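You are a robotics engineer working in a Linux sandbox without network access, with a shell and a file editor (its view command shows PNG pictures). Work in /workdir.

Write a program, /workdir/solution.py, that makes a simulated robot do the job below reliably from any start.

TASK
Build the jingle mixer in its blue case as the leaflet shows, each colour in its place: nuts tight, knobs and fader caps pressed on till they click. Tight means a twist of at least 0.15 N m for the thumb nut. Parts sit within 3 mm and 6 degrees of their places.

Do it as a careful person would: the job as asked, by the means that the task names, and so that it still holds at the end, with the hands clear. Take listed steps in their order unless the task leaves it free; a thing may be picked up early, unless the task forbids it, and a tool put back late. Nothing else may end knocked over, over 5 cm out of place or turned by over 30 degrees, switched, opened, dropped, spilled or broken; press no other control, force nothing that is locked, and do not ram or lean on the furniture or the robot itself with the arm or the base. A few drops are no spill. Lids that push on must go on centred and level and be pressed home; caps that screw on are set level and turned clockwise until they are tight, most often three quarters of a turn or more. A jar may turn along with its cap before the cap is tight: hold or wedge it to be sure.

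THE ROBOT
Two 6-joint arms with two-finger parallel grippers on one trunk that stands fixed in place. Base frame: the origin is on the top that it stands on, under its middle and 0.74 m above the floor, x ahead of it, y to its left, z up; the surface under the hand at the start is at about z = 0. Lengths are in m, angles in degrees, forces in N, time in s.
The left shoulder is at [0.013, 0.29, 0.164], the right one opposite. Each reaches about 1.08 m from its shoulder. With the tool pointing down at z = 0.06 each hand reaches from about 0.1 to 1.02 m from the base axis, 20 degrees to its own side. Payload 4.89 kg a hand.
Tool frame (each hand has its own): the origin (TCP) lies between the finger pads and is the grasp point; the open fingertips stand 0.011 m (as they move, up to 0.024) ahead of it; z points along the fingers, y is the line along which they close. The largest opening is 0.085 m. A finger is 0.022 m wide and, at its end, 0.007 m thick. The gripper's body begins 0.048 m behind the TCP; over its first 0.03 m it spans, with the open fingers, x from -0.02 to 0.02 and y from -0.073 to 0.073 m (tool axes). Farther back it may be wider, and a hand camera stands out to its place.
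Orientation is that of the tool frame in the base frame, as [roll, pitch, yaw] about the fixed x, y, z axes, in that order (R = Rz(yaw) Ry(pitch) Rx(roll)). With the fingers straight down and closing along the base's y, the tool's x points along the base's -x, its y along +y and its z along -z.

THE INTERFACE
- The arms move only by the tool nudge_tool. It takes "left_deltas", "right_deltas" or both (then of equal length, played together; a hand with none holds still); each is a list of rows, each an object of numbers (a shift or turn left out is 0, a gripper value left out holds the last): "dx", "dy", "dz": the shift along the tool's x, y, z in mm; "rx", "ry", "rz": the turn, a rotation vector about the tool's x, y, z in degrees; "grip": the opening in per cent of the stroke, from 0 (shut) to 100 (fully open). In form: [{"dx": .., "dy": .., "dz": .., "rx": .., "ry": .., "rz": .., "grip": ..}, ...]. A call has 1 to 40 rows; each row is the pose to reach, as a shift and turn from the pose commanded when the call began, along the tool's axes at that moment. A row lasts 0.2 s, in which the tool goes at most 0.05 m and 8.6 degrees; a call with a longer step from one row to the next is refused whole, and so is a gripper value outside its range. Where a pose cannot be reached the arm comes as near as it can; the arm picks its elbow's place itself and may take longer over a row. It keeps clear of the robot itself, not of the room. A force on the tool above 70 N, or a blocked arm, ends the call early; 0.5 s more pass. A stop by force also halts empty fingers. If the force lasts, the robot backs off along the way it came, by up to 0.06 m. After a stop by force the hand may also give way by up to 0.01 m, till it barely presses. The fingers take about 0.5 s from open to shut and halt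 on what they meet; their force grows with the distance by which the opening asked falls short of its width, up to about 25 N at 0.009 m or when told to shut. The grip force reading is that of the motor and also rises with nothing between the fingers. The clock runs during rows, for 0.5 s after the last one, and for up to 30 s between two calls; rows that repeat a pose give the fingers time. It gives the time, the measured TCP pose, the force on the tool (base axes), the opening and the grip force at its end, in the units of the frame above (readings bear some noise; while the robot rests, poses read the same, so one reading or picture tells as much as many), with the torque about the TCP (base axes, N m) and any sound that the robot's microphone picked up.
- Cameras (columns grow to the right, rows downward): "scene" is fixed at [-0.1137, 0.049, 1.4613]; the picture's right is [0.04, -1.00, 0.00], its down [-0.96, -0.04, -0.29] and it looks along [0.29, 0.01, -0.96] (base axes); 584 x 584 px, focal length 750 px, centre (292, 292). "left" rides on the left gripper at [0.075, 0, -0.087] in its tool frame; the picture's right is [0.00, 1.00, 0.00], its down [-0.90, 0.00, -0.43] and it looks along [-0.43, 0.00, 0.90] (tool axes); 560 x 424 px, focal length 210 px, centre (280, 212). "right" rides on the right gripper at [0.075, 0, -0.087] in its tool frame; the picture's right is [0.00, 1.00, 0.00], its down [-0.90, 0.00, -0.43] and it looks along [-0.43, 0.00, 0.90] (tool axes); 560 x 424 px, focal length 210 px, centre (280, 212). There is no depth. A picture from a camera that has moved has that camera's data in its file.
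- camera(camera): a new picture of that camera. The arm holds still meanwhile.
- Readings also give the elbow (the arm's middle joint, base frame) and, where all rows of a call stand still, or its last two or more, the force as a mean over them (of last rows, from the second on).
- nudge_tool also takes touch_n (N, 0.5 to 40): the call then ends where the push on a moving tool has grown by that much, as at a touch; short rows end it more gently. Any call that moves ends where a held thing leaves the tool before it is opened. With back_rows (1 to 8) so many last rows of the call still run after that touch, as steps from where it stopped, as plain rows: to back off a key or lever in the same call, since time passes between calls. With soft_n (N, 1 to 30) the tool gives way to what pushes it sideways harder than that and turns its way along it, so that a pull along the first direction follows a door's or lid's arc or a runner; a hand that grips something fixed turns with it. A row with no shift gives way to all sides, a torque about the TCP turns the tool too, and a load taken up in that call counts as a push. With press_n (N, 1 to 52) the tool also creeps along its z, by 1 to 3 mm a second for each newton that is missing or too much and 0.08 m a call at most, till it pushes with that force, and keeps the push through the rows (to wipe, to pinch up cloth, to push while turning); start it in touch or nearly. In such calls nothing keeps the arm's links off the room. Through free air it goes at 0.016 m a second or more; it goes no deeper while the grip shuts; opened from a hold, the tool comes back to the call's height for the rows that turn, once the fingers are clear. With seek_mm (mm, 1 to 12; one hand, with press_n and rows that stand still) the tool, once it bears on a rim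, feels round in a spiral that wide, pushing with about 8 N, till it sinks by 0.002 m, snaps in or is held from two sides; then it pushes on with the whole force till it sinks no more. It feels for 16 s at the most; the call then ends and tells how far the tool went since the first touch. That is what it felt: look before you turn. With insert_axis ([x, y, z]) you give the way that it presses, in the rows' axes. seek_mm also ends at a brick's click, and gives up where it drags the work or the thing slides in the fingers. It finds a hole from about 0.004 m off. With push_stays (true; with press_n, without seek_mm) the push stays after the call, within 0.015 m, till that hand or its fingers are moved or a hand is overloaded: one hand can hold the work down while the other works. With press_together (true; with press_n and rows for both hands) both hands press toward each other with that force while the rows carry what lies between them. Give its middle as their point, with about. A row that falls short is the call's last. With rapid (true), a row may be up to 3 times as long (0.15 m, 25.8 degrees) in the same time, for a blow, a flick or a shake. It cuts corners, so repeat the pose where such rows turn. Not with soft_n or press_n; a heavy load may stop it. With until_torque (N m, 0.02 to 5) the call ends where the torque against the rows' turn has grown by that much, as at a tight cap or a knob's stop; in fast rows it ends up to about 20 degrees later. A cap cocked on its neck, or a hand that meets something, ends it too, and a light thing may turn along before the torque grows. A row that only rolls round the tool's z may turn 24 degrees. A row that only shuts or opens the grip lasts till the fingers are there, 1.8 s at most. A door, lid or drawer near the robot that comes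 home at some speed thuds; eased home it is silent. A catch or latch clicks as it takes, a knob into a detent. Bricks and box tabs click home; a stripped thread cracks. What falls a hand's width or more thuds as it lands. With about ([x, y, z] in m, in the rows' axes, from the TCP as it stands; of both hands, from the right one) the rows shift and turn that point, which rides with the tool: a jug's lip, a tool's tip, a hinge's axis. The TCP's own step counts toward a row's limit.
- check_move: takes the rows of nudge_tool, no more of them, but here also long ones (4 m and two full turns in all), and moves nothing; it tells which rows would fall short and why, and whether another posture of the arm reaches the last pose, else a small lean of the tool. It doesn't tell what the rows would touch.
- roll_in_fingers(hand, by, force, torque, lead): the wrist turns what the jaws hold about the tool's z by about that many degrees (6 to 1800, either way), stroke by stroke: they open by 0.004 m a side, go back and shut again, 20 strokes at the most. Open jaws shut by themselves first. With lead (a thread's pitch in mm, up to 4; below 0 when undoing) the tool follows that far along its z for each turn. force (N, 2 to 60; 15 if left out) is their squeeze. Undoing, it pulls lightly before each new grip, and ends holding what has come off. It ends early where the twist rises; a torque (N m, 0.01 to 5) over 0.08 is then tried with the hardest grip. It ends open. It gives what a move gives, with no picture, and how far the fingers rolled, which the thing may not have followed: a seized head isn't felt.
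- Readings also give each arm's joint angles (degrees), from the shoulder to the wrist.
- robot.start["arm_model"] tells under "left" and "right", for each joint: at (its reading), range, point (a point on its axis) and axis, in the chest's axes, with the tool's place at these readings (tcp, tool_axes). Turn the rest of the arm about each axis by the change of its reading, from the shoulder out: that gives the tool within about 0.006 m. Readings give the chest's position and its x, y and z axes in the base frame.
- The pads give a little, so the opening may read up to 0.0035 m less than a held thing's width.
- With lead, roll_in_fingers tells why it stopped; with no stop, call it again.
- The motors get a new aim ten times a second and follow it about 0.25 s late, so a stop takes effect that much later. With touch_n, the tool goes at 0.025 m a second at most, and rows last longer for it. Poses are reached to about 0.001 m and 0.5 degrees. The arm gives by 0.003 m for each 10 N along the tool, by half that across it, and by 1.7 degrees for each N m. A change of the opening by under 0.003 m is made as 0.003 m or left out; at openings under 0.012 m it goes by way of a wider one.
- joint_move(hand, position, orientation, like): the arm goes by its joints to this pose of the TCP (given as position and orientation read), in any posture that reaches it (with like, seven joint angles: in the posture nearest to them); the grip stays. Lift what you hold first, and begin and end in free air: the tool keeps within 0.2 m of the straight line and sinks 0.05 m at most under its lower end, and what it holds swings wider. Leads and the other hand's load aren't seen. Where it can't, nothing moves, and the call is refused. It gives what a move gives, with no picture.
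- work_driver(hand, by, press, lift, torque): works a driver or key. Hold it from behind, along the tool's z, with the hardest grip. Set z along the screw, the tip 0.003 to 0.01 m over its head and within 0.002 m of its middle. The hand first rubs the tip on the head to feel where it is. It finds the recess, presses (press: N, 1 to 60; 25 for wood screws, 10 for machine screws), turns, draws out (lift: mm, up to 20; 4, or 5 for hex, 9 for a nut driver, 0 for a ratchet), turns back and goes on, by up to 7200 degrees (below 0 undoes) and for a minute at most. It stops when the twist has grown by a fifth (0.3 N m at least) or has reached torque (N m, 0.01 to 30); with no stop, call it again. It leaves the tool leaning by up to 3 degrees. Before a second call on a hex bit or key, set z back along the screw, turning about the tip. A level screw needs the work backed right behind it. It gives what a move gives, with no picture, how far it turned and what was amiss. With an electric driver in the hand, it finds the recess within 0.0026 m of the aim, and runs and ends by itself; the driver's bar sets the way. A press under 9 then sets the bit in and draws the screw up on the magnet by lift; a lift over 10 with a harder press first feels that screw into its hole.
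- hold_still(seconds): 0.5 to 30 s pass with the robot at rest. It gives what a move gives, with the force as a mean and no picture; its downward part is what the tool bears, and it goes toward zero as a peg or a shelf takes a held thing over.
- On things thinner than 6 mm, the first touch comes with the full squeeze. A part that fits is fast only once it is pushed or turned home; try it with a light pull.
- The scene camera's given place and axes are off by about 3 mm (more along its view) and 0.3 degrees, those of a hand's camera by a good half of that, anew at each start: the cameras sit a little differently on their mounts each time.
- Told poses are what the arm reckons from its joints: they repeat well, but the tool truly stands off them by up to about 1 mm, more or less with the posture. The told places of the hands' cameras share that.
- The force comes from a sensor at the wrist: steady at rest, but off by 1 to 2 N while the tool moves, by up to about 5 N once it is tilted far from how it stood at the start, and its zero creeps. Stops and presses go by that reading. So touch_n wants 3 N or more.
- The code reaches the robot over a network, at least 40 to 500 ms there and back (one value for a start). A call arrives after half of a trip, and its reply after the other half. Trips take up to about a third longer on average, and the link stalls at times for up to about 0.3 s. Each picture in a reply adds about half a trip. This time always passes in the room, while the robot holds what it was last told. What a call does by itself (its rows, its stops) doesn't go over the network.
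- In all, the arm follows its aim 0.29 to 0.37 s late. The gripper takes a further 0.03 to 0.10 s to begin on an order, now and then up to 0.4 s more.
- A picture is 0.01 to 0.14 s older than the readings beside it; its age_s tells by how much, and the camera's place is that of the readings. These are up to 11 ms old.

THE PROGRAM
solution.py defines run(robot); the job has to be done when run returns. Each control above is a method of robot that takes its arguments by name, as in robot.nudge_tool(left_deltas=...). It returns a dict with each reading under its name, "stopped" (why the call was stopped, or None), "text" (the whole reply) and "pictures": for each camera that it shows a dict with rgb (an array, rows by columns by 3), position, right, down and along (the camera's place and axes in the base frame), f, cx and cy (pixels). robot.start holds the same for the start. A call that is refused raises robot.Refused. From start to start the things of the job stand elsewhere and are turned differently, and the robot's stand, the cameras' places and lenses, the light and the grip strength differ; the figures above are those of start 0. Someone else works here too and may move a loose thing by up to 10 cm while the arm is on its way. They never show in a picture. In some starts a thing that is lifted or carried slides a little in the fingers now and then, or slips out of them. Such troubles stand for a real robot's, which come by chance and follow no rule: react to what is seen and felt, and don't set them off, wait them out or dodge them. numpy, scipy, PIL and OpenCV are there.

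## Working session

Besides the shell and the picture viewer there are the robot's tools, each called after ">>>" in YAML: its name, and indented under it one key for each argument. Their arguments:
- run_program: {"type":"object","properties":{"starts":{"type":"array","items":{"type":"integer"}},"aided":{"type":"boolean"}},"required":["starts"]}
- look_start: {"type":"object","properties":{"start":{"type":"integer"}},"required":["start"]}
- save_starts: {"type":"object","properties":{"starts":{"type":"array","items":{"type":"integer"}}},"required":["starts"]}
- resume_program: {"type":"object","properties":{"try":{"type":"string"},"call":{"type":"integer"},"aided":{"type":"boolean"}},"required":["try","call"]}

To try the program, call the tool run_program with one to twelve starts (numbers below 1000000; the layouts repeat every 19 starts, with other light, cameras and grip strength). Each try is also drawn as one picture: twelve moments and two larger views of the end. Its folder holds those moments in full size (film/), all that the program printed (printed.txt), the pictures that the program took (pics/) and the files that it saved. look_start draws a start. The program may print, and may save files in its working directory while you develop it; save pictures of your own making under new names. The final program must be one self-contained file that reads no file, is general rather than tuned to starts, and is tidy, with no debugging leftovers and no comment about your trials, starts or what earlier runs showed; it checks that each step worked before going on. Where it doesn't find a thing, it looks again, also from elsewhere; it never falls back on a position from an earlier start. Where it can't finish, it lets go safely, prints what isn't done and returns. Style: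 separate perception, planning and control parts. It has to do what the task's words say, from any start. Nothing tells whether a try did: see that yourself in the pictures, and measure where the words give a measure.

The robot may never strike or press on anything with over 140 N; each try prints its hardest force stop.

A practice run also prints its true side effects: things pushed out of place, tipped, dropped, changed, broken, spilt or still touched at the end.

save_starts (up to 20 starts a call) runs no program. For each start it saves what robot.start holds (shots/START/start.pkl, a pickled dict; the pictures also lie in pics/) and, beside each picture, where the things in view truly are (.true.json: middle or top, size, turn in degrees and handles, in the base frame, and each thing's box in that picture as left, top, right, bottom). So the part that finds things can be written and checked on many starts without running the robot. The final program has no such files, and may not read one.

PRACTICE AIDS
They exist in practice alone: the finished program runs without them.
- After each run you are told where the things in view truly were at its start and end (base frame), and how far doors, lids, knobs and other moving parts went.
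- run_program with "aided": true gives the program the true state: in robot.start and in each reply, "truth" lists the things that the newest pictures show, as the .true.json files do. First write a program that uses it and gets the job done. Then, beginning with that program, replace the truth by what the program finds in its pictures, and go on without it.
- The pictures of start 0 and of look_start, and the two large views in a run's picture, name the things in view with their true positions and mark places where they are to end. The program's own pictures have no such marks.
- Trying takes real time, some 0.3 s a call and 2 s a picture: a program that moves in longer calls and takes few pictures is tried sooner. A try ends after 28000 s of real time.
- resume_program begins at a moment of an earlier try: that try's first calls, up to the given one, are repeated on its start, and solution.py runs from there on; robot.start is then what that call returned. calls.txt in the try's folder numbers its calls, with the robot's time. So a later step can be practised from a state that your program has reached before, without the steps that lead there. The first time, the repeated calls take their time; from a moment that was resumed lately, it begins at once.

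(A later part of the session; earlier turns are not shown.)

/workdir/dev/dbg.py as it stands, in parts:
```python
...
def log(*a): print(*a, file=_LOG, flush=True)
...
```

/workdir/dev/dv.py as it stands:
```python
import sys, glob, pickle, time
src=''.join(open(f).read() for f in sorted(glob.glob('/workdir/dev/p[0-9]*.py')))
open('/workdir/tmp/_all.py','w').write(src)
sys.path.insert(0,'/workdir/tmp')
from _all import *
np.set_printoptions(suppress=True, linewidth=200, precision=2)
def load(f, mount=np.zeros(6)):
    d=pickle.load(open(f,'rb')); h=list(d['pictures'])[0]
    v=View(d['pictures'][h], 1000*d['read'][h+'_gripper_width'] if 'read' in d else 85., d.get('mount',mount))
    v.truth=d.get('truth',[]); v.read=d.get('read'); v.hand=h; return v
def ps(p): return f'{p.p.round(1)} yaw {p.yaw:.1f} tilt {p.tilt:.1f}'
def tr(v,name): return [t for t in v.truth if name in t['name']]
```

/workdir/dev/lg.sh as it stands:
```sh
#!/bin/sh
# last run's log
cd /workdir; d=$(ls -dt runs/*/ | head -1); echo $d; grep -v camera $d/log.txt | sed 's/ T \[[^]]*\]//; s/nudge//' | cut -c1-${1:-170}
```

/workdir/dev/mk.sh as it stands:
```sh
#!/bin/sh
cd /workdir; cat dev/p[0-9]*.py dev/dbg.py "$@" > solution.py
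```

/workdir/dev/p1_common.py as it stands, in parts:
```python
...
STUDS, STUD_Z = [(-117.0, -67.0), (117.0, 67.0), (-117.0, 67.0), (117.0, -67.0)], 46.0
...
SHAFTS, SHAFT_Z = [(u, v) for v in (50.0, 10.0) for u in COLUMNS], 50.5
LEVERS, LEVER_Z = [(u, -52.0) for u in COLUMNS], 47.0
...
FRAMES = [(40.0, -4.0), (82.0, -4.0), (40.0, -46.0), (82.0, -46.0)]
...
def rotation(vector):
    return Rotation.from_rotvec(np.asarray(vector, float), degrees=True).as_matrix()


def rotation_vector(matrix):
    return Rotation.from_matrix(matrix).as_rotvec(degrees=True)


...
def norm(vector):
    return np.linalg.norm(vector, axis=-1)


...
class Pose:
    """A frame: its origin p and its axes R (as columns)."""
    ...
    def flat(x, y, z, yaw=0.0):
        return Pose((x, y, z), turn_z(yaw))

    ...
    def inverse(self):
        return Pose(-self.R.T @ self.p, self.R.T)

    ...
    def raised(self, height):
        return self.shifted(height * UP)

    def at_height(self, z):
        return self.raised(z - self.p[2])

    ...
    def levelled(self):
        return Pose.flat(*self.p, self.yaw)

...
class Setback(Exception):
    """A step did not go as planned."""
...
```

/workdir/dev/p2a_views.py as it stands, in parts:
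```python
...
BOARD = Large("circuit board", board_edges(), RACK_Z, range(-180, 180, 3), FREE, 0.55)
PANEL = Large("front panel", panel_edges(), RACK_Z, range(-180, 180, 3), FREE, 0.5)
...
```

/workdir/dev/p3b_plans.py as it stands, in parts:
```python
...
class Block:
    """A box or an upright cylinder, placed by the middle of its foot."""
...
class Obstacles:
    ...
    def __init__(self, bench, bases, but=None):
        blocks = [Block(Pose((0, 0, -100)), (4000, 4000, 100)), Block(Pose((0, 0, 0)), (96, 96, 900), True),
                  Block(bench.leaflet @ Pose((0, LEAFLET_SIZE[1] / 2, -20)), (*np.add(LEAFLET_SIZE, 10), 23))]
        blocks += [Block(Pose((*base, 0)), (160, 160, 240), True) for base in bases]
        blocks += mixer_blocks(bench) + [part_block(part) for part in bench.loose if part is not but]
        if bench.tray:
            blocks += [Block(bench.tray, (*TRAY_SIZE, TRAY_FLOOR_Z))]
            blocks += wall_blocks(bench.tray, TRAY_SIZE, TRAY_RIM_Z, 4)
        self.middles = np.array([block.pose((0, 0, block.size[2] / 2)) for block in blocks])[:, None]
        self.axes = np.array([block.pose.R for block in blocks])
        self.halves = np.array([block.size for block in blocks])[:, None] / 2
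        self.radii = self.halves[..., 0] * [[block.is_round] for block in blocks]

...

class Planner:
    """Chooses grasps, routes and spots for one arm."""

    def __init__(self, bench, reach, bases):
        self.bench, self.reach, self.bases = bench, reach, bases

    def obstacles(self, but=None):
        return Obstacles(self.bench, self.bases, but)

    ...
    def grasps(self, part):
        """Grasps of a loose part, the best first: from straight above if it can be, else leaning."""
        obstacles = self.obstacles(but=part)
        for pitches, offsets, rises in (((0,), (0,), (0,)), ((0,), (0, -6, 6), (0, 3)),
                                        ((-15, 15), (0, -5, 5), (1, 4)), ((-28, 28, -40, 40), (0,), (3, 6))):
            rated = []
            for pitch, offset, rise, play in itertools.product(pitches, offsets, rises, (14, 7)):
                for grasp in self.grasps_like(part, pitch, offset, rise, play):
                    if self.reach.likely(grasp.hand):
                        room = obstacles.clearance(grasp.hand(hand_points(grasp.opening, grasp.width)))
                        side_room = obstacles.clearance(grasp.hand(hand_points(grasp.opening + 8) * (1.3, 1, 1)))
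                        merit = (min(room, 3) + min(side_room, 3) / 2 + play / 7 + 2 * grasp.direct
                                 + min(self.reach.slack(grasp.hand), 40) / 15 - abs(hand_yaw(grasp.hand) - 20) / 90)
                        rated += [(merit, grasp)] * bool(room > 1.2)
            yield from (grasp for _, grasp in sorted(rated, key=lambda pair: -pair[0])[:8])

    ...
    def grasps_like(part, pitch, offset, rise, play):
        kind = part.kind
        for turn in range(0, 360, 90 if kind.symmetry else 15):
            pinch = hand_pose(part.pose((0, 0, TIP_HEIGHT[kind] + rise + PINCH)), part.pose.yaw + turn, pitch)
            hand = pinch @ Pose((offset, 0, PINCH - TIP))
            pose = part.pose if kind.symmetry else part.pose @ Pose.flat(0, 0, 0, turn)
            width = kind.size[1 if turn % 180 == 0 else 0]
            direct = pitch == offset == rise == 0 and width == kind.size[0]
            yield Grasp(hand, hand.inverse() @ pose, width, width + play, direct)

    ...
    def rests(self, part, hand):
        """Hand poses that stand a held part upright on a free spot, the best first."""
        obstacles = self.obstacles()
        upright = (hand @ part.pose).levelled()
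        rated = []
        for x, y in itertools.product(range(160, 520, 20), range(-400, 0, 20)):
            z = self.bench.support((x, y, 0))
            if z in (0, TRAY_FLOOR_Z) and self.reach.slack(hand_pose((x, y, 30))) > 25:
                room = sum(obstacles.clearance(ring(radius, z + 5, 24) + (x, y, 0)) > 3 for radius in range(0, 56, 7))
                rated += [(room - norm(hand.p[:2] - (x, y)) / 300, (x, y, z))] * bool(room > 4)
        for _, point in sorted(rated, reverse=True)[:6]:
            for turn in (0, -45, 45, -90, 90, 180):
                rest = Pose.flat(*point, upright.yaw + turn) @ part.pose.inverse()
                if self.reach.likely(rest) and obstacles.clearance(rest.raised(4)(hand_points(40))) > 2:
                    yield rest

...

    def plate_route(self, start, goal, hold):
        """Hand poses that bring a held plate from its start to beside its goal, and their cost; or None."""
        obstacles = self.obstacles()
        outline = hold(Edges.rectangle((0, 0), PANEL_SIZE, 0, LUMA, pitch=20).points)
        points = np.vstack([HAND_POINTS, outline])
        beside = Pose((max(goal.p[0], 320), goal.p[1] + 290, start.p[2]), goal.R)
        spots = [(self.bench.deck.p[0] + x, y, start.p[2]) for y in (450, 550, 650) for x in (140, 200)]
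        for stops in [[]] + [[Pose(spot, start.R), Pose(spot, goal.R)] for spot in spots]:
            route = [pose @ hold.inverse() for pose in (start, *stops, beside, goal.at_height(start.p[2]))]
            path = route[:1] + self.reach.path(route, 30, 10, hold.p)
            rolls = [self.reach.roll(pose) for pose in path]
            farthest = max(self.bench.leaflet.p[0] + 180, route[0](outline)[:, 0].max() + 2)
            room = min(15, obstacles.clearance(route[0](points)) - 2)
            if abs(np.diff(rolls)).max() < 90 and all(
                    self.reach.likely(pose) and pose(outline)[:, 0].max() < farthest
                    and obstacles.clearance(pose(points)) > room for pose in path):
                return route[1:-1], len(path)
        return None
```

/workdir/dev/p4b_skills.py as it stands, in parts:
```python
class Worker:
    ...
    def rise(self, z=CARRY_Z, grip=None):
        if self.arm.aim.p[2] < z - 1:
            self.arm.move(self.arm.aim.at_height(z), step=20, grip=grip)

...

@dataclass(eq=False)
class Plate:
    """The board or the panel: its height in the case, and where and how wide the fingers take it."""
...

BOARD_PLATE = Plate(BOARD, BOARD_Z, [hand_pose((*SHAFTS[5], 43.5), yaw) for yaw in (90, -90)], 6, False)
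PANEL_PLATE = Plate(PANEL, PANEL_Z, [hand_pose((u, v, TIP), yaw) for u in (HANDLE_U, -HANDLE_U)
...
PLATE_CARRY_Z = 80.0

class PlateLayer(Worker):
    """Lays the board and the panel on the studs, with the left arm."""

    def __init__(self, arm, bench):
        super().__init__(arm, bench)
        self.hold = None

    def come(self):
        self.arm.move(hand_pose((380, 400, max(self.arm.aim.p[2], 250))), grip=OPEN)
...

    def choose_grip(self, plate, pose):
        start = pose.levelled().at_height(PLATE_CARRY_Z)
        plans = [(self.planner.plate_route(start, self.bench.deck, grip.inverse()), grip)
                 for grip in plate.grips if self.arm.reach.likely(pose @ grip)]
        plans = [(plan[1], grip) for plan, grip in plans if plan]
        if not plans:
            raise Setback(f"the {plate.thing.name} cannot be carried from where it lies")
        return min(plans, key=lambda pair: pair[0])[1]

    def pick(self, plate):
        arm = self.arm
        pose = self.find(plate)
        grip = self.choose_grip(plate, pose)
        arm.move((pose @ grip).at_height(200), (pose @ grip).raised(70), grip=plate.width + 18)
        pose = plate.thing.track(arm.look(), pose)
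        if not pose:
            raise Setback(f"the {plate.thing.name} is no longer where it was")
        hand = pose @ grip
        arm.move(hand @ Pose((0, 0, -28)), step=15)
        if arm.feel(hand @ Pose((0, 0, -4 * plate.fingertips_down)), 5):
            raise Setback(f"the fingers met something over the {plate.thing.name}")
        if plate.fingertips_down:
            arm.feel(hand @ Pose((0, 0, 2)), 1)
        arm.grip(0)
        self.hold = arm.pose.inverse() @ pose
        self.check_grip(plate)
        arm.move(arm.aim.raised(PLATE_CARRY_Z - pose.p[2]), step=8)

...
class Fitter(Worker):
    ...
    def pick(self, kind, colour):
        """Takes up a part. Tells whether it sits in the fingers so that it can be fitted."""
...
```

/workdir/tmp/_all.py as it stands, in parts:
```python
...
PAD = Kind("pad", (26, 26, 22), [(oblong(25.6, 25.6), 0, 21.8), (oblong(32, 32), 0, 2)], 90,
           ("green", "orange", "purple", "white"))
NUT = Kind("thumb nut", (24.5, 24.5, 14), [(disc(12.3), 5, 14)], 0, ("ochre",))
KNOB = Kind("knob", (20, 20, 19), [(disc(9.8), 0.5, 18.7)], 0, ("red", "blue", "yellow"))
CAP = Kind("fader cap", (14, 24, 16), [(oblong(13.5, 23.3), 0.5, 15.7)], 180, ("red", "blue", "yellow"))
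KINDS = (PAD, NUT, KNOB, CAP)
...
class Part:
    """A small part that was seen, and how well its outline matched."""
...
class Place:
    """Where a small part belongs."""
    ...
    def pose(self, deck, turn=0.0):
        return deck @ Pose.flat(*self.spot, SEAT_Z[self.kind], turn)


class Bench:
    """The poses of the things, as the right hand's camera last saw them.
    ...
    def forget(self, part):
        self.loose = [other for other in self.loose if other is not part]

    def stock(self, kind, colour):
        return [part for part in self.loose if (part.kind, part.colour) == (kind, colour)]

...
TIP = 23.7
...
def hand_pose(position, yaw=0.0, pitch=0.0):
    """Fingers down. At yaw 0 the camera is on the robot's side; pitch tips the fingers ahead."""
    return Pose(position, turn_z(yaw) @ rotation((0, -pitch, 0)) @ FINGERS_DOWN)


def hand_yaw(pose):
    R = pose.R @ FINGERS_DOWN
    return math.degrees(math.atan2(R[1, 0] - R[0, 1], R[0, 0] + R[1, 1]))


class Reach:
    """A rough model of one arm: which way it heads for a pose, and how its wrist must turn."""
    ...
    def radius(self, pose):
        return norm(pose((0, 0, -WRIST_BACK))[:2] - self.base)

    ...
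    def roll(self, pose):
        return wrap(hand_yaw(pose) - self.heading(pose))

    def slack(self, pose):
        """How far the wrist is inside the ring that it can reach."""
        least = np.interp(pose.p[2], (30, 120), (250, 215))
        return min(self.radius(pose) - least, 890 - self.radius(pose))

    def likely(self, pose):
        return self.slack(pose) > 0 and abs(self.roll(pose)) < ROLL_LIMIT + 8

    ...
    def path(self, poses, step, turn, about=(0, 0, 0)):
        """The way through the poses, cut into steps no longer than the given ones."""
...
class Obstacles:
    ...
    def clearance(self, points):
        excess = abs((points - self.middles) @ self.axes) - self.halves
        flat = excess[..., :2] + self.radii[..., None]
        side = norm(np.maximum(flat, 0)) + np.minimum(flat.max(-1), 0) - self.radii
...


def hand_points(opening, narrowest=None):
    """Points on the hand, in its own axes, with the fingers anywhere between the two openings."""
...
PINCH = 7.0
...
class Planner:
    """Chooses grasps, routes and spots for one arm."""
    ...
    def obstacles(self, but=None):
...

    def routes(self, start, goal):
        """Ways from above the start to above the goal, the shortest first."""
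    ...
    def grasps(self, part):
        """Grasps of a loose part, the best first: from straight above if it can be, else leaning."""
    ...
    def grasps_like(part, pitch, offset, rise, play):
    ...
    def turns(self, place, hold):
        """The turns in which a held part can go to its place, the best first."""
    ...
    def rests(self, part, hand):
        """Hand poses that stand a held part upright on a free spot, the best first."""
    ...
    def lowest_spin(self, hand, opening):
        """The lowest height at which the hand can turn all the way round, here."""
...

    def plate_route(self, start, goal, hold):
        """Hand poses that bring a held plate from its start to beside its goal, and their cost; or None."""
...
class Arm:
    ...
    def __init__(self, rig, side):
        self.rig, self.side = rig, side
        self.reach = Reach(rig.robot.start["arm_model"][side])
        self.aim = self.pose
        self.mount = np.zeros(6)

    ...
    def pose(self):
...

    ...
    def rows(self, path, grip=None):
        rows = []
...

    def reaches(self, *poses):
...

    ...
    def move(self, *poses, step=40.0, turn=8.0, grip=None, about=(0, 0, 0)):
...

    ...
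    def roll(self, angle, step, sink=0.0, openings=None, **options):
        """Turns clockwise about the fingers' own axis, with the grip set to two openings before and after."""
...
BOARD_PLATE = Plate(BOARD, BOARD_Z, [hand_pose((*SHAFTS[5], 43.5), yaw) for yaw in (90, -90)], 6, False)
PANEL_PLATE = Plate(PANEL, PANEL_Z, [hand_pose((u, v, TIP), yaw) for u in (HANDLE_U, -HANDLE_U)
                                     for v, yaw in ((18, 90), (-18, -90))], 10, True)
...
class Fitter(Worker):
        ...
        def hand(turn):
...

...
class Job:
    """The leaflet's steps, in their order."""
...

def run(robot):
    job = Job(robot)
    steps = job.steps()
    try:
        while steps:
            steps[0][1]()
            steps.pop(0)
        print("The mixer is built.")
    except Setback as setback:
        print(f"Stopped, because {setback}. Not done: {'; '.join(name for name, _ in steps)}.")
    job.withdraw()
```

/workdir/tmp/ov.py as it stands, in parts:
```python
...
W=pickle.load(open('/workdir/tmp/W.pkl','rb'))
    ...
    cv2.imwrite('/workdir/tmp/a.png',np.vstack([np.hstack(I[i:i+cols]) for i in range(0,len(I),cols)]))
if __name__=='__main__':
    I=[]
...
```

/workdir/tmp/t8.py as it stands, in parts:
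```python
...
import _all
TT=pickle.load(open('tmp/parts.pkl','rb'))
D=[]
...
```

```bash
cd /workdir; cat > tmp/t10.py <<'E'
from ov import *
import collections
TT=pickle.load(open('tmp/parts.pkl','rb'))
st=pickle.load(open('shots/0/start.pkl','rb'))
RL,RR=Reach(st['arm_model']['left']),Reach(st['arm_model']['right'])
def bench(s):
    w=W[s]; b=Bench(); b.deck=Pose(*w['case']).at_height(0); b.tray=Pose(*w['tray']).at_height(0); b.leaflet=Pose(*w['leaf'])
    b.loose=[Part(KINDS[k],c,Pose.flat(*p,y)) for k,c,p,y in TT[s]]
    plan={PAD:PAD.colours,NUT:NUT.colours*4,KNOB:KNOB.colours*2,CAP:CAP.colours}
    b.places=[Place(k,c,sp) for k,S in ((PAD, FRAMES), (NUT, STUDS), (KNOB, SHAFTS), (CAP, LEVERS)) for sp,c in zip(S,plan[k])]
    return b
if __name__=='__main__':
  for s in map(int,sys.argv[1:]) if sys.argv[1:] else range(1,20):
    b=bench(s); t0=time.time(); out=[]
    pl=Planner(b,RL,[RL.base,RR.base])
    for plate,f in ((BOARD_PLATE,'L3'),(PANEL_PLATE,'L2')):
        t=tr(load(f'survey/{s}/{f}.pkl'),plate.thing.name)[0]; P=Pose.flat(1000*t['centre'][0],1000*t['centre'][1],18.5,t['yaw'])
        r=[RL.likely(P@g) and pl.plate_route(P.at_height(80),b.deck,g.inverse()) for g in plate.grips]
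        out.append([x and f'{len(x[0])}/{x[1]}' or '-' for x in r])
    t1=time.time(); pr=Planner(b,RR,[RL.base,RR.base]); hand=hand_pose(b.deck.p+(40,0,150)); Y=[]
    for place in b.places:
        b.top=BOARD if place.kind is PAD else PANEL
        part=b.stock(place.kind,place.colour)[0]
        g=next(pr.grasps(part),None)
        if not g: out.append(f'NOGRASP {part.kind.name} {part.pose.p.round()}'); b.forget(part); continue
        r=next(pr.routes(hand,g.hand.raised(42)),None); b.forget(part)
        note=''
        if not g.direct:
            note+=f'ind(p{np.degrees(np.arccos(-g.hand.R[2,2])):.0f} w{g.width} x{g.hold.p[0]:.0f})'
            rest=next(pr.rests(replace(part,pose=g.hold),g.hand),None)
            if not rest: note+='NOREST'
            else:
                r1=next(pr.routes(g.hand,rest),None); note+=f'r{r1 and len(r1)}'
                part=replace(part,pose=rest@g.hold); g=next(pr.grasps(part)); note+=str(g.direct)[0]
        turn=pr.turns(place,g.hold)[0]; hand=place.pose(b.deck,turn)@g.hold.inverse(); Y.append(round(hand_yaw(hand)))
        if place.kind is NUT: Y.append(float(round(pr.lowest_spin(hand.raised(6),33)-TIP,1)))
        r2=next(pr.routes(g.hand,hand),None); place.filled=True
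        if not r or not r2 or len(r)+len(r2)>4: note+=f' route{r and len(r)},{r2 and len(r2)}'
        if note: out.append(f'{part.kind.name[-3:]}{part.pose.p[:2].round()} {note}')
    print(s,round(t1-t0,1),round(time.time()-t1,1),*out)
    if s==1: print(Y)
E
python3 tmp/t10.py
```

```text
1 1.0 5.5 ['1/13', '1/40'] ['1/27', '-', '1/20', '-'] nut[ 380. -120.] ind(p0 w24.5 x-6)r2T nob[ 400. -120.] ind(p0 w20 x6)r2T cap[ 160. -160.] ind(p0 w24 x0)r2T cap[160. -60.] ind(p0 w24 x-6)r2T cap[ 160. -160.] ind(p40 w24 x-11)r2T
[-90, -90, -180, -90, 105, 41.1, -45, 41.1, 45, 41.1, -105, 46.1, 60, 45, 45, 90, 45, 45, 0, -180, -180]
2 1.1 3.4 ['1/12', '1/39'] ['1/25', '-', '1/20', '-'] cap[ 160. -160.] ind(p40 w24 x-11)r2T cap[ 160. -160.] ind(p15 w24 x-4)r2T route3,2
3 0.3 3.4 ['1/13', '-'] ['1/18', '-', '1/18', '1/45'] cap[ 300. -280.] ind(p15 w14 x-9)r2T cap[ 160. -160.] ind(p40 w14 x-11)r2T
4 0.5 4.2 ['-', '-'] ['1/28', '-', '1/27', '3/68'] nut[ 465. -259.]  route2,3 nob[ 320. -300.] ind(p15 w20 x-5)r2T cap[ 260. -220.] ind(p15 w14 x1)r2T cap[ 240. -200.] ind(p40 w24 x11)r3T route3,2
5 0.5 4.0 ['-', '-'] ['1/16', '-', '1/16', '-'] nob[ 300. -260.] ind(p0 w20 x6)r2T cap[ 240. -200.] ind(p40 w14 x-11)r2T cap[ 240. -140.] ind(p0 w24 x0)r2T cap[ 260. -220.] ind(p15 w14 x1)r2T
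6 0.1 5.9 ['-', '-'] ['1/16', '-', '1/16', '1/42'] nut[ 320. -300.] ind(p15 w24.5 x-4)r2T nob[ 320. -180.] ind(p0 w20 x6)r2T nob[ 280. -240.] ind(p15 w20 x0)r2T nob[ -25. -167.]  route3,3 nob[ 300. -280.] ind(p15 w20 x0)r2T cap[ 200. -180.] ind(p15 w24 x1)r2T cap[  70. -161.]  route3,3 cap[ 200. -180.] ind(p40 w14 x-11)r2T route3,2
7 0.6 5.1 ['-', '-'] ['3/28', '-', '3/28', '-'] nob[ 340. -380.] ind(p0 w20 x6)r2T nob[ 260. -120.] ind(p0 w20 x6)r2T nob[ 280. -240.] ind(p15 w20 x0)r2T cap[ 260. -220.] ind(p15 w24 x1)r2T route3,2
8 0.9 5.4 ['1/12', '1/39'] ['1/31', '-', '-', '-'] nut[ 420. -140.] ind(p0 w24.5 x-6)r2T nob[ 300. -160.] ind(p0 w20 x6)r2T cap[ 180. -160.] ind(p40 w24 x-11)r2T cap[ 160. -160.] ind(p15 w14 x1)r2T
9 0.5 5.7 ['-', '-'] ['-', '-', '1/30', '3/65'] nob[ 480. -300.] ind(p0 w20 x6)r2T nob[ 320. -300.] ind(p15 w20 x-5)r2T cap[ 260. -220.] ind(p15 w14 x1)r2T cap[ 240. -160.] ind(p15 w24 x-1)r2T route3,2 cap[ 240. -200.] ind(p15 w14 x-9)r2T
10 0.4 3.9 ['-', '-'] ['1/16', '-', '1/16', '-'] nob[ 300. -260.] ind(p0 w20 x6)r2T cap[ 240. -180.] ind(p28 w24 x8)r2T route3,2 cap[ 240. -200.] ind(p15 w24 x-4)r2T
11 0.7 3.3 ['1/13', '-'] ['1/31', '-', '1/29', '3/71'] cap[ 160. -160.] ind(p28 w24 x-8)r3T cap[ 300. -280.] ind(p15 w24 x-9)r2T
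12 0.1 5.0 ['-', '-'] ['1/17', '-', '1/17', '1/44'] nob[ 240. -180.] ind(p0 w20 x-6)r2T nob[ 320. -300.] ind(p15 w20 x-5)r2T cap[ 240. -200.] ind(p40 w14 x-11)r2T cap[ 260. -220.] ind(p40 w14 x11)r2T
13 0.5 5.2 ['1/12', '1/39'] ['1/18', '-', '1/18', '-'] nob[ 400. -240.] ind(p0 w20 x6)r2T nob[180. -20.] ind(p0 w20 x6)r2T cap[ 160. -140.] ind(p40 w24 x-11)r2T cap[ 160. -160.] ind(p15 w14 x-4)r2T
14 0.5 4.9 ['-', '-'] ['3/28', '3/88', '3/28', '3/89'] nob[ 360. -280.] ind(p0 w20 x6)r2T nob[ 260. -220.] ind(p0 w20 x6)r2T nob[ 340. -360.] ind(p15 w20 x0)r2T cap[ 280. -240.] ind(p15 w14 x1)r2T cap[ 300. -280.] ind(p28 w14 x-8)r2T
15 0.6 6.6 ['-', '-'] ['1/21', '-', '1/25', '-'] nob[ 280. -120.] ind(p0 w20 x-6)r2T nob[ 200. -120.] ind(p0 w20 x-6)r3T route3,2 nob[ 280. -240.] ind(p15 w20 x0)r2T cap[ 200. -180.] ind(p40 w24 x-11)r3T route3,2 cap[ 200. -120.] ind(p15 w14 x1)r2T route3,2 cap[ 200. -180.] ind(p15 w14 x-4)r2T
16 0.4 4.2 ['-', '-'] ['-', '-', '1/28', '1/55'] nob[ 300. -280.] ind(p0 w20 x6)r2T nob[ 320. -300.] ind(p15 w20 x-5)r2T cap[ 240. -200.] ind(p40 w24 x-11)r2T cap[ 240. -200.] ind(p40 w24 x-11)r2T
17 0.5 3.1 ['1/13', '-'] ['1/19', '-', '1/22', '1/49'] cap[ 160. -160.] ind(p40 w14 x-11)r2T cap[ 160. -160.] ind(p15 w14 x1)r2T
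18 0.1 4.9 ['-', '-'] ['1/18', '-', '3/24', '3/51'] nut[ 260. -180.] ind(p0 w24.5 x-6)r2T nob[ 300. -280.] ind(p0 w20 x6)r2T nob[ 320. -300.] ind(p15 w20 x-5)r2T cap[ 280. -240.] ind(p15 w24 x1)r2T cap[ 240. -180.] ind(p0 w24 x6)r2T cap[ 240. -200.] ind(p40 w14 x-11)r2T
19 0.7 2.8 ['-', '-'] ['-', '-', '1/27', '-'] nob[ 280. -240.] ind(p0 w20 x6)r2T cap[ 220. -180.] ind(p15 w14 x1)r2T cap[103. -42.]  route3,2 cap[ -11. -164.]  route3,3
```

```bash
cd /workdir; cat > tmp/t11.py <<'E'
from t10 import *
for s in (4,5,7):
    b=bench(s); pl=Planner(b,RL,[RL.base,RR.base]); O=pl.obstacles()
    t=tr(load(f'survey/{s}/L3.pkl'),'board')[0]; P=Pose.flat(1000*t['centre'][0],1000*t['centre'][1],18.5,t['yaw']); g=P@BOARD_PLATE.grips[0]
    print(s,P.p,RL.radius(g),RL.slack(g),RL.roll(g))
for s in range(1,20):
    t=tr(load(f'survey/{s}/L3.pkl'),'board')[0]; P=Pose.flat(1000*t['centre'][0],1000*t['centre'][1],18.5,t['yaw']); g=P@BOARD_PLATE.grips[0]
    print(s,round(RL.radius(g)),end='; ')
print()
for s in (1,7,13,15):
    b=bench(s); pr=Planner(b,RR,[RL.base,RR.base])
    for p in b.loose:
        g=next(pr.grasps(p))
        if not g.direct:
            O=pr.obstacles(p); print(s,p.kind.name,p.pose.p.round(),'tray',b.tray.inverse()(p.pose.p).round(),'rad',round(RR.radius(hand_pose(p.pose.p))),'best room',max(O.clearance(g.hand(hand_points(g.opening,g.width))) for g in pr.grasps_like(p,0,0,0,7)).round(1))
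E
python3 tmp/t11.py; grep -l "radius\|check" runs/*/printed.txt runs/*/log.txt 2>/dev/null; head -c 1800 runs/010_start19/printed.txt
```

```text
4 [265.  375.   18.5] 218.87439320304236 -18.681162352513184 -26.949303430231026
5 [265.  425.   18.5] 215.18828964420902 -22.36726591134652 -40.906650611281805
7 [227.  473.   18.5] 185.97871886839997 -51.57683668715558 -67.7095085211858
1 284; 2 265; 3 278; 4 219; 5 215; 6 172; 7 186; 8 265; 9 219; 10 215; 11 297; 12 228; 13 265; 14 233; 15 211; 16 219; 17 272; 18 224; 19 215; 
1 thumb nut [335. -71.   4.] tray [-119.  -15.    4.] rad 444 best room 0.7
1 knob [ 486. -106.    0.] tray [-84. 136.   0.] rad 529 best room -1.0
1 fader cap [ 206. -213.    0.] tray [  23. -144.    0.] rad 253 best room 1.4
1 fader cap [ 86. -57.   0.] tray [-133. -264.    0.] rad 364 best room -4.0
1 fader cap [ 120. -287.    0.] tray [  97. -230.    0.] rad 146 best room 4.5
7 knob [ 217. -228.    4.] tray [ 38. -33.   4.] rad 248 best room 6.5
7 knob [ 138. -105.    4.] tray [ -85. -111.    4.] rad 325 best room -0.7
7 knob [ 218. -290.    4.] tray [100. -32.   4.] rad 205 best room 6.5
7 fader cap [  31. -200.    0.] tray [  10. -218.    0.] rad 222 best room 4.5
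13 knob [ 485. -236.    0.] tray [ 46. 135.   0.] rad 463 best room -0.3
13 knob [242. -67.   4.] tray [-123. -108.    4.] rad 397 best room -1.5
13 fader cap [  93. -262.    0.] tray [  72. -257.    0.] rad 161 best room 4.5
13 fader cap [ 168. -208.    0.] tray [  18. -183.    0.] rad 238 best room 4.5
15 knob [230. -69.   4.] tray [-122.  -19.    4.] rad 390 best room -0.6
15 knob [ 218. -290.    4.] tray [ 99. -32.   4.] rad 205 best room 6.5
15 fader cap [ 106. -186.    0.] tray [  -5. -144.    0.] rad 238 best room 4.5
15 knob [-32. -94.   0.] tray [ -98. -282.    0.] rad 339 best room -1.3
15 fader cap [  14. -282.    0.] tray [  91. -236.    0.] rad 145 best room 4.5
15 fader cap [ 37. -91.   0.] tray [-100. -213.    0.] rad 330 best room -4.1
grip 0
[438.  534.5  41.5] None
[-0.1, 0.1, 3.0]
   panel [0.519, 0.446, 0.066] 133.0 11 [0.029, 0.103] w 0.0521 27.1 [0.32, 0.27, -0.02]
   panel [0.519, 0.446, 0.066] 133.0 11 [0.028, 0.103] w 0.0521 26.4 [0.22, 0.35, -0.01]
   panel [0.519, 0.446, 0.065] 133.0 11 [0.028, 0.103] w 0.0521 26.8 [0.27, 0.35, -0.02]
   panel [0.519, 0.446, 0.065] 133.0 11 [0.028, 0.103] w 0.0521 26.3 [0.26, 0.33, -0.02]
   panel [0.521, 0.443, 0.029] 133.0 0 [0.016, 0.041] w 0.0705 0.0 [-0.03, 0.03, -0.01]
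grip 1
[440.1 531.   41.5] None
[-0.1, -0.2, 3.2]
   panel [0.517, 0.446, 0.058] 133.0 15 [0.011, 0.104] w 0.0517 26.7 [0.12, 0.27, -0.04]
   panel [0.517, 0.446, 0.058] 133.0 15 [0.011, 0.104] w 0.0517 26.7 [0.12, 0.27, -0.03]
   panel [0.517, 0.446, 0.058] 133.0 15 [0.011, 0.104] w 0.0517 26.6 [0.05, 0.23, -0.02]
   panel [0.517, 0.446, 0.058] 133.0 15 [0.011, 0.104] w 0.0517 26.9 [0.07, 0.24, -0.03]
   panel [0.52, 0.442, 0.029] 132.0 0 [0.016, 0.041] w 0.0705 0.1 [-0.02, -0.06, -0.01]
grip 2
[433.3 534.2  41.2] None
[0.5, 0.6, 3.5]
   panel [0.518, 0.442, 0.071] 133.0 8 [0.04, 0.102] w 0.0521 26.7 [0.24, 0.33, -0.02]
   panel [0.518, 0.442, 0.071] 133.0 8 [0.04, 0.102] w 0.0521 26.3 [0.25, 0.36, -0.02]
   panel [0.518, 0.442, 0.071] 133.0 8 [0.039, 0.102] w 0.0521 27.1 [0.25, 0.36, -0.03]
   panel [0.518, 0.442, 0.071] 133.0 8 [0.039, 0.102] w 0.0521 26.1 [0.28, 0.32, -0.02]
   panel [0.52, 0.44, 0.029] 133.0 0 [0.016, 0.041] w 0.0705 0.1 [0.05, 0.1, -0.02]
grip 3
[426.  514.9  42.7] None
[0.2, 0.3, 4.9]
   panel [0.519, 0.439, 0.082] 132.0 2 [0.065, 0.1] w 0.0101 26.7 [0.19, 0.34, -0.01]
   panel [0.519, 0.439, 0.082] 132.0 2 [0.064, 0.1] w 0.0101 27.0 [0.2, 0.39, -0.01]
   panel [0.519, 0.439, 0.082] 132.0 2 [0.064, 0.1] w 0.0101 26.2 [0.23, 0.35, 0.0]
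   panel [0.519, 0.439, 0.08
```

```bash
cd /workdir; python3 - <<'E'
s=open('dev/p3b_plans.py').read()
s=s.replace('''Block(Pose((0, 0, 0)), (96, 96, 900), True),
''','''
''').replace("(4000, 4000, 100)), \n","(4000, 4000, 100)),\n")
s=s.replace('''        blocks += [Block(Pose((*base''','''        blocks += [Block(Pose((0, 0, 0)), size, True) for size in ((96, 96, 45), (72, 72, 900))]
        blocks += [Block(Pose((*base''')
s=s.replace('''(((0,), (0,), (0,)), ((0,), (0, -6, 6), (0, 3)),''','''(((0,), (0,), (0,)), ((0,), (0, -3.5, 3.5, -7, 7), (0, 3)),''')
s=s.replace('''direct = pitch == offset == rise == 0 and width == kind.size[0]''','''direct = pitch == 0 and width == kind.size[0] and abs(offset) <= (0 if kind is NUT else 4)''')
s=s.replace('''+ min(self.reach.slack(grasp.hand), 40) / 15 - abs(hand_yaw(grasp.hand) - 20) / 90)''','''+ min(self.reach.slack(grasp.hand), 25) / 15 - abs(pitch) / 12
                                 - abs(hand_yaw(grasp.hand) - 20) / 90)''')
s=s.replace("hand_pose((x, y, 30))) > 25","hand_pose((x, y, 30))) > 40")
open('dev/p3b_plans.py','w').write(s)
s=open('dev/p4b_skills.py').read()
s=s.replace('''[hand_pose((*SHAFTS[5], 43.5), yaw) for yaw in (90, -90)], 6, False)''','''[hand_pose((*SHAFTS[5], 24), yaw, pitch) @ Pose((0, 0, 4 - TIP))
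                                     for yaw in (90, 45, 135, -90) for pitch in (0, -12, -24)], 6, False)''')
a=s.index('    def choose_grip'); b=s.index('    def pick(self, plate)')
s=s[:a]+'''    def choose_grip(self, plate, pose):
        for grip in self.planner.plate_grips(plate, pose):
            if self.arm.reaches((pose @ grip).at_height(200), pose @ grip):
                return grip
        raise Setback(f"the {plate.thing.name} cannot be carried from where it lies")

'''+s[b:]
a=s.index('@dataclass(eq=False)\nclass Plate:'); b=s.index('class PlateLayer')
blk=s[a:b]; s=s[:a]+s[b:]
open('dev/p4b_skills.py','w').write(s)
s=open('dev/p3b_plans.py').read()
s=s.replace('class Planner:',blk+'class Planner:')
s=s.replace('''    def plate_route''','''    def plate_grips(self, plate, pose):
        """The grips by which the plate can be taken to the case, the best first."""
        start, rated = pose.levelled().at_height(PLATE_CARRY_Z), []
        for grip in plate.grips:
            plan = self.reach.likely(pose @ grip) and self.plate_route(start, self.bench.deck, grip.inverse())
            if plan:
                rated.append((plan[1] + (180 - grip.tilt) / 2 - min(self.reach.slack(pose @ grip), 25) / 2, grip))
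        return [grip for _, grip in sorted(rated, key=lambda pair: pair[0])]

    def plate_route''')
open('dev/p3b_plans.py','w').write(s)
E
cat > tmp/t12.py <<'E'
from t10 import *
out=[]
for s in range(1,20):
    b=bench(s); pr=Planner(b,RR,[RL.base,RR.base]); pl=Planner(b,RL,[RL.base,RR.base])
    t=tr(load(f'survey/{s}/L3.pkl'),'board')[0]; P=Pose.flat(1000*t['centre'][0],1000*t['centre'][1],18.5,t['yaw']); t0=time.time(); G=pl.plate_grips(BOARD_PLATE,P)
    print(s,[(round(hand_yaw(P@g)),round(180-g.tilt)) for g in G[:2]],round(time.time()-t0,1),end='; ')
    out.append(('left',s,'board',P.p.round().tolist(),[np.r_[(P@g).p,rotation_vector((P@g).R)].round(1).tolist() for g in G[:3]]))
    for p in b.loose:
        if RR.radius(hand_pose(p.pose.p))<275 or norm(p.pose.p[:2])<170:
            out.append(('right',s,p.kind.name,p.pose.p.round().tolist(),[np.r_[g.hand.p,rotation_vector(g.hand.R)].round(1).tolist() for g in itertools.islice(pr.grasps(p),20)]))
print(len(out))
open('tmp/e9.py','w').write('CASES='+repr(out)+'''
def run(robot):
    job=Job(robot); a,b=job.rig.left,job.rig.right
    job.layer.rise(345); job.fitter.rise(345); a.move(hand_pose((400,450,250))); b.move(hand_pose((330,-150,345)),hand_pose((280,-150,150)))
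    ok=0
    for side,s,name,p,G in CASES:
        arm=getattr(job.rig,side); res=[]
        for g in G:
            H=Pose(g[:3],rotation(g[3:])); via=[Pose((170,-170,130),H.R)] if side=='right' and g[0]<100 else []
            t=robot.check_move(**{side+'_deltas':arm.rows(arm.reach.path([arm.aim,*via,H.at_height(115),H],120,45))})['text']
            if 'fall short' not in t: break
            res.append((round(arm.reach.slack(H)),round(180-H.tilt),round(arm.reach.roll(H)),t[:200]))
        else: res.append('NONE')
        if res: log('BAD',s,name,p,len(res),res[0],res[-1]=='NONE')
        else: ok+=1
    log('OK',ok)
    for r in (120,100,80,60,40):
        log('BAD pole',r,robot.check_move(right_deltas=b.rows(b.reach.path([b.aim,hand_pose((r*.7,-r*.7,130),135),hand_pose((r*.7,-r*.7,30),135)],120,45)))['text'][:200])
''')
E
python3 tmp/t12.py && dev/mk.sh tmp/e9.py
```

```text
1 [(4, 0), (-41, 0)] 0.2; 2 [(0, 0), (-45, 0)] 0.2; 3 [(-1, 0), (-46, 0)] 0.3; 4 [(0, 12), (-45, 12)] 0.1; 5 [(0, 12), (45, 12)] 0.1; 6 [(0, 24), (-45, 24)] 0.1; 7 [(-4, 24), (41, 24)] 0.1; 8 [(0, 0), (-45, 0)] 0.2; 9 [(0, 12), (-45, 12)] 0.1; 10 [(0, 12), (45, 12)] 0.1; 11 [(-2, 0), (-47, 0)] 0.3; 12 [(2, 12), (-43, 12)] 0.1; 13 [(0, 0), (-45, 0)] 0.2; 14 [(0, 12), (-45, 12)] 0.1; 15 [(-3, 12), (42, 12)] 0.1; 16 [(0, 12), (-45, 12)] 0.1; 17 [(-2, 0), (-47, 0)] 0.3; 18 [(-1, 12), (-46, 12)] 0.1; 19 [(0, 12), (45, 12)] 0.1; 98
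```

>>> run_program:
  starts: [0]
  aided: true

```text
start 0: the program ran to its end; ended at 23 s after 125 calls; force stops 0; side effects: none; picture: runs/025_start0/film.png
truly, at the start (base frame, m): circuit board middle [0.265, 0.425, 0.032], turned -90.0 degrees; front panel middle [0.522, 0.444, 0.029], turned 133.0 degrees; green jingle pad middle [0.371, -0.208, 0.015], turned -90.0 degrees; orange jingle pad middle [0.371, -0.08, 0.015], turned -90.0 degrees; purple jingle pad middle [0.371, -0.272, 0.015], turned -90.0 degrees; white jingle pad middle [0.371, -0.144, 0.015], turned -90.0 degrees; thumb nut middle [0.311, -0.08, 0.011], turned -90.0 degrees; thumb nut middle [0.311, -0.144, 0.011], turned -90.0 degrees; thumb nut middle [0.434, -0.179, 0.007], turned -92.0 degrees; thumb nut middle [0.311, -0.272, 0.011], turned -90.0 degrees; red knob middle [0.265, -0.101, 0.014], turned -126.0 degrees; red knob middle [0.454, -0.237, 0.01], turned -6.0 degrees; blue knob middle [0.275, -0.192, 0.014], turned 16.0 degrees; blue knob middle [0.111, -0.119, 0.01], turned 52.0 degrees; yellow knob middle [0.268, -0.235, 0.014], turned -116.0 degrees; yellow knob middle [0.254, -0.276, 0.014], turned -90.0 degrees
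truly, at the end (base frame, m): circuit board middle [0.265, 0.425, 0.032], turned -90.0 degrees; front panel middle [0.522, 0.444, 0.029], turned 133.0 degrees; green jingle pad middle [0.371, -0.208, 0.015], turned -90.0 degrees; orange jingle pad middle [0.371, -0.08, 0.015], turned -90.0 degrees; purple jingle pad middle [0.371, -0.272, 0.015], turned -90.0 degrees; white jingle pad middle [0.371, -0.144, 0.015], turned -90.0 degrees; thumb nut middle [0.311, -0.08, 0.011], turned -90.0 degrees; thumb nut middle [0.311, -0.144, 0.011], turned -90.0 degrees; thumb nut middle [0.434, -0.179, 0.007], turned -92.0 degrees; thumb nut middle [0.311, -0.272, 0.011], turned -90.0 degrees; red knob middle [0.265, -0.101, 0.014], turned -126.0 degrees; red knob middle [0.454, -0.237, 0.01], turned -6.0 degrees; blue knob middle [0.275, -0.192, 0.014], turned 16.0 degrees; blue knob middle [0.111, -0.119, 0.01], turned 52.0 degrees; yellow knob middle [0.268, -0.235, 0.014], turned -116.0 degrees; yellow knob middle [0.254, -0.276, 0.014], turned -90.0 degrees
```

```bash
cd /workdir; dev/lg.sh 300 | grep "BAD\|OK"
```

```text
BAD 4 fader cap [81.0, -302.0, 0.0] 9 (30, 40, -162, "right hand would fall short: row 5, 6 (row 5: the arm would meet the robot's body; short by 0.008 m and 0.0 degrees; another posture of the arm reaches the last pose)") True
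BAD 12 fader cap [146.0, -345.0, 0.0] 9 (25, 40, -141, "right hand would fall short: row 4 (row 4: the arm would meet the robot's body; short by 0.048 m and 0.0 degrees; another posture of the arm reaches the last pose)") True
BAD 15 fader cap [37.0, -91.0, 0.0] 4 (80, 0, -64, "right hand would fall short: row 4 (row 4: the arm would meet the robot's body; short by 0.041 m and 0.0 degrees; no clear posture reaches the last pose from here)") False
OK 95
BAD pole 120 every row is in reach
BAD pole 100 every row is in reach
BAD pole 80 every row is in reach
BAD pole 60 right hand would fall short: row 5 (row 5: the arm would meet the robot's body; short by 0.065 m and 0.0 degrees; no clear posture reaches the last pose from here; it does with the tool turned by [0.0
BAD pole 40 right hand would fall short: row 4, 5 (row 4: the arm would meet the robot's body; short by 0.012 m and 6.0 degrees; no clear posture reaches the last pose from here)
```

```bash
cd /workdir; cat > tmp/e10.py <<'E'
def run(robot):
    job=Job(robot); a,b=job.rig.left,job.rig.right
    job.layer.rise(345); job.fitter.rise(345); a.move(hand_pose((400,450,250))); b.move(hand_pose((330,-150,345)),hand_pose((280,-150,150)))
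    for p in ((81,-302),(146,-345),(20,-300)):
      out=math.degrees(math.atan2(p[1]+420,p[0]-60))
      for pitch in (-30,-40,-50,30,40,50):
        row=[]
        for d in (-60,-40,-20,0,20,40,60):
            H=hand_pose((*p,15),out+d+(180 if pitch>0 else 0),pitch)@Pose((0,0,PINCH-TIP)); A=H@Pose((0,0,-100))
            t=robot.check_move(right_deltas=b.rows(b.reach.path([b.aim,A,H],120,45)))['text']
            row.append(f"{b.reach.slack(H):4.0f}/{b.reach.roll(H):4.0f}"+(' ok ' if 'fall short' not in t else ' body' if 'body' in t else ' '+t.split(': ')[2][:14]))
        log('BAD',p,pitch,*row)
E
dev/mk.sh tmp/e10.py
```

```text
(no output)
```

>>> resume_program:
  try: "025_start0"
  call: 1

```text
start 0: the program ran to its end; ended at 23 s after 129 calls; force stops 0; side effects: none; picture: runs/026_start0/film.png
truly, at the start (base frame, m): circuit board middle [0.265, 0.425, 0.032], turned -90.0 degrees; front panel middle [0.522, 0.444, 0.029], turned 133.0 degrees; green jingle pad middle [0.371, -0.208, 0.015], turned -90.0 degrees; orange jingle pad middle [0.371, -0.08, 0.015], turned -90.0 degrees; purple jingle pad middle [0.371, -0.272, 0.015], turned -90.0 degrees; white jingle pad middle [0.371, -0.144, 0.015], turned -90.0 degrees; thumb nut middle [0.311, -0.08, 0.011], turned -90.0 degrees; thumb nut middle [0.311, -0.144, 0.011], turned -90.0 degrees; thumb nut middle [0.434, -0.179, 0.007], turned -92.0 degrees; thumb nut middle [0.311, -0.272, 0.011], turned -90.0 degrees; red knob middle [0.265, -0.101, 0.014], turned -126.0 degrees; red knob middle [0.454, -0.237, 0.01], turned -6.0 degrees; blue knob middle [0.275, -0.192, 0.014], turned 16.0 degrees; blue knob middle [0.111, -0.119, 0.01], turned 52.0 degrees;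 yellow knob middle [0.268, -0.235, 0.014], turned -116.0 degrees; yellow knob middle [0.254, -0.276, 0.014], turned -90.0 degrees
truly, at the end (base frame, m): circuit board middle [0.265, 0.425, 0.032], turned -90.0 degrees; front panel middle [0.522, 0.444, 0.029], turned 133.0 degrees; green jingle pad middle [0.371, -0.208, 0.015], turned -90.0 degrees; orange jingle pad middle [0.371, -0.08, 0.015], turned -90.0 degrees; purple jingle pad middle [0.371, -0.272, 0.015], turned -90.0 degrees; white jingle pad middle [0.371, -0.144, 0.015], turned -90.0 degrees; thumb nut middle [0.311, -0.08, 0.011], turned -90.0 degrees; thumb nut middle [0.311, -0.144, 0.011], turned -90.0 degrees; thumb nut middle [0.434, -0.179, 0.007], turned -92.0 degrees; thumb nut middle [0.311, -0.272, 0.011], turned -90.0 degrees; red knob middle [0.265, -0.101, 0.014], turned -126.0 degrees; red knob middle [0.454, -0.237, 0.01], turned -6.0 degrees; blue knob middle [0.275, -0.192, 0.014], turned 16.0 degrees; blue knob middle [0.111, -0.119, 0.01], turned 52.0 degrees; yellow knob middle [0.268, -0.235, 0.014], turned -116.0 degrees; yellow knob middle [0.254, -0.276, 0.014], turned -90.0 degrees
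```

```bash
cd /workdir; dev/lg.sh 300 | grep "BAD\|OK"
```

```text
BAD (81, -302) -30  -34/  10 body  -16/  16 body   -5/  23 body   -1/  33 ok    -5/  43 ok   -16/  54 body  -34/  67 body
BAD (81, -302) -40   -1/   8 body   19/  13 body   32/  20 ok    36/  28 ok    32/  37 ok    19/  46 body   -1/  57 body
BAD (81, -302) -50   28/   7 body   50/  12 body   63/  18 ok    68/  25 ok    63/  33 ok    50/  41 body   28/  51 body
BAD (81, -302) 30  -34/-170 body  -16/-164 body   -5/-157 ok    -1/-147 ok    -5/-137 ok   -16/-126 body  -34/-113 body
BAD (81, -302) 40   -1/-172 body   19/-167 body   32/-160 ok    36/-152 ok    32/-143 ok    19/-134 body   -1/-123 body
BAD (81, -302) 50   28/-173 body   50/-168 body   63/-162 ok    68/-155 ok    63/-147 ok    50/-139 body   28/-129 body
BAD (146, -345) -30  -39/  11 body  -21/  17 body  -10/  25 body   -7/  33 ok   -10/  43 ok   -21/  55 body  -39/  67 body
BAD (146, -345) -40   -6/   9 body   14/  14 body   26/  21 ok    30/  29 ok    26/  37 ok    14/  47 body   -6/  57 body
BAD (146, -345) -50   24/   8 body   45/  13 ok    58/  19 ok    62/  25 ok    58/  33 ok    45/  41 body   24/  50 body
BAD (146, -345) 30  -39/-169 body  -21/-163 body  -10/-155 ok    -7/-147 ok   -10/-137 ok   -21/-125 body  -39/-113 body
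BAD (146, -345) 40   -6/-171 body   14/-166 body   26/-159 ok    30/-151 ok    26/-143 ok    14/-133 body   -6/-123 body
BAD (146, -345) 50   24/-172 body   45/-167 ok    58/-161 ok    62/-155 ok    58/-147 ok    45/-139 body   24/-130 body
BAD (20, -300) -30  -28/   8 body  -10/  14 body    2/  22 body    6/  32 ok     2/  42 ok   -10/  54 ok   -28/  67 body
BAD (20, -300) -40    4/   6 body   25/  12 body   38/  19 ok    43/  27 ok    38/  36 ok    25/  46 ok     4/  57 body
BAD (20, -300) -50   33/   5 body   56/  11 ok    70/  17 ok    75/  24 body   70/  33 body   56/  41 ok    33/  51 body
BAD (20, -300) 30  -28/-172 body  -10/-166 body    2/-158 ok     6/-148 ok     2/-138 ok   -10/-126 ok   -28/-113 body
BAD (20, -300) 40    4/-174 body   25/-168 ok    38/-161 ok    43/-153 ok    38/-144 ok    25/-134 ok     4/-123 body
BAD (20, -300) 50   33/-175 joint 6 at its   56/-169 ok    70/-163 ok    75/-156 body   70/-147 ok    56/-139 ok    33/-129 body
```

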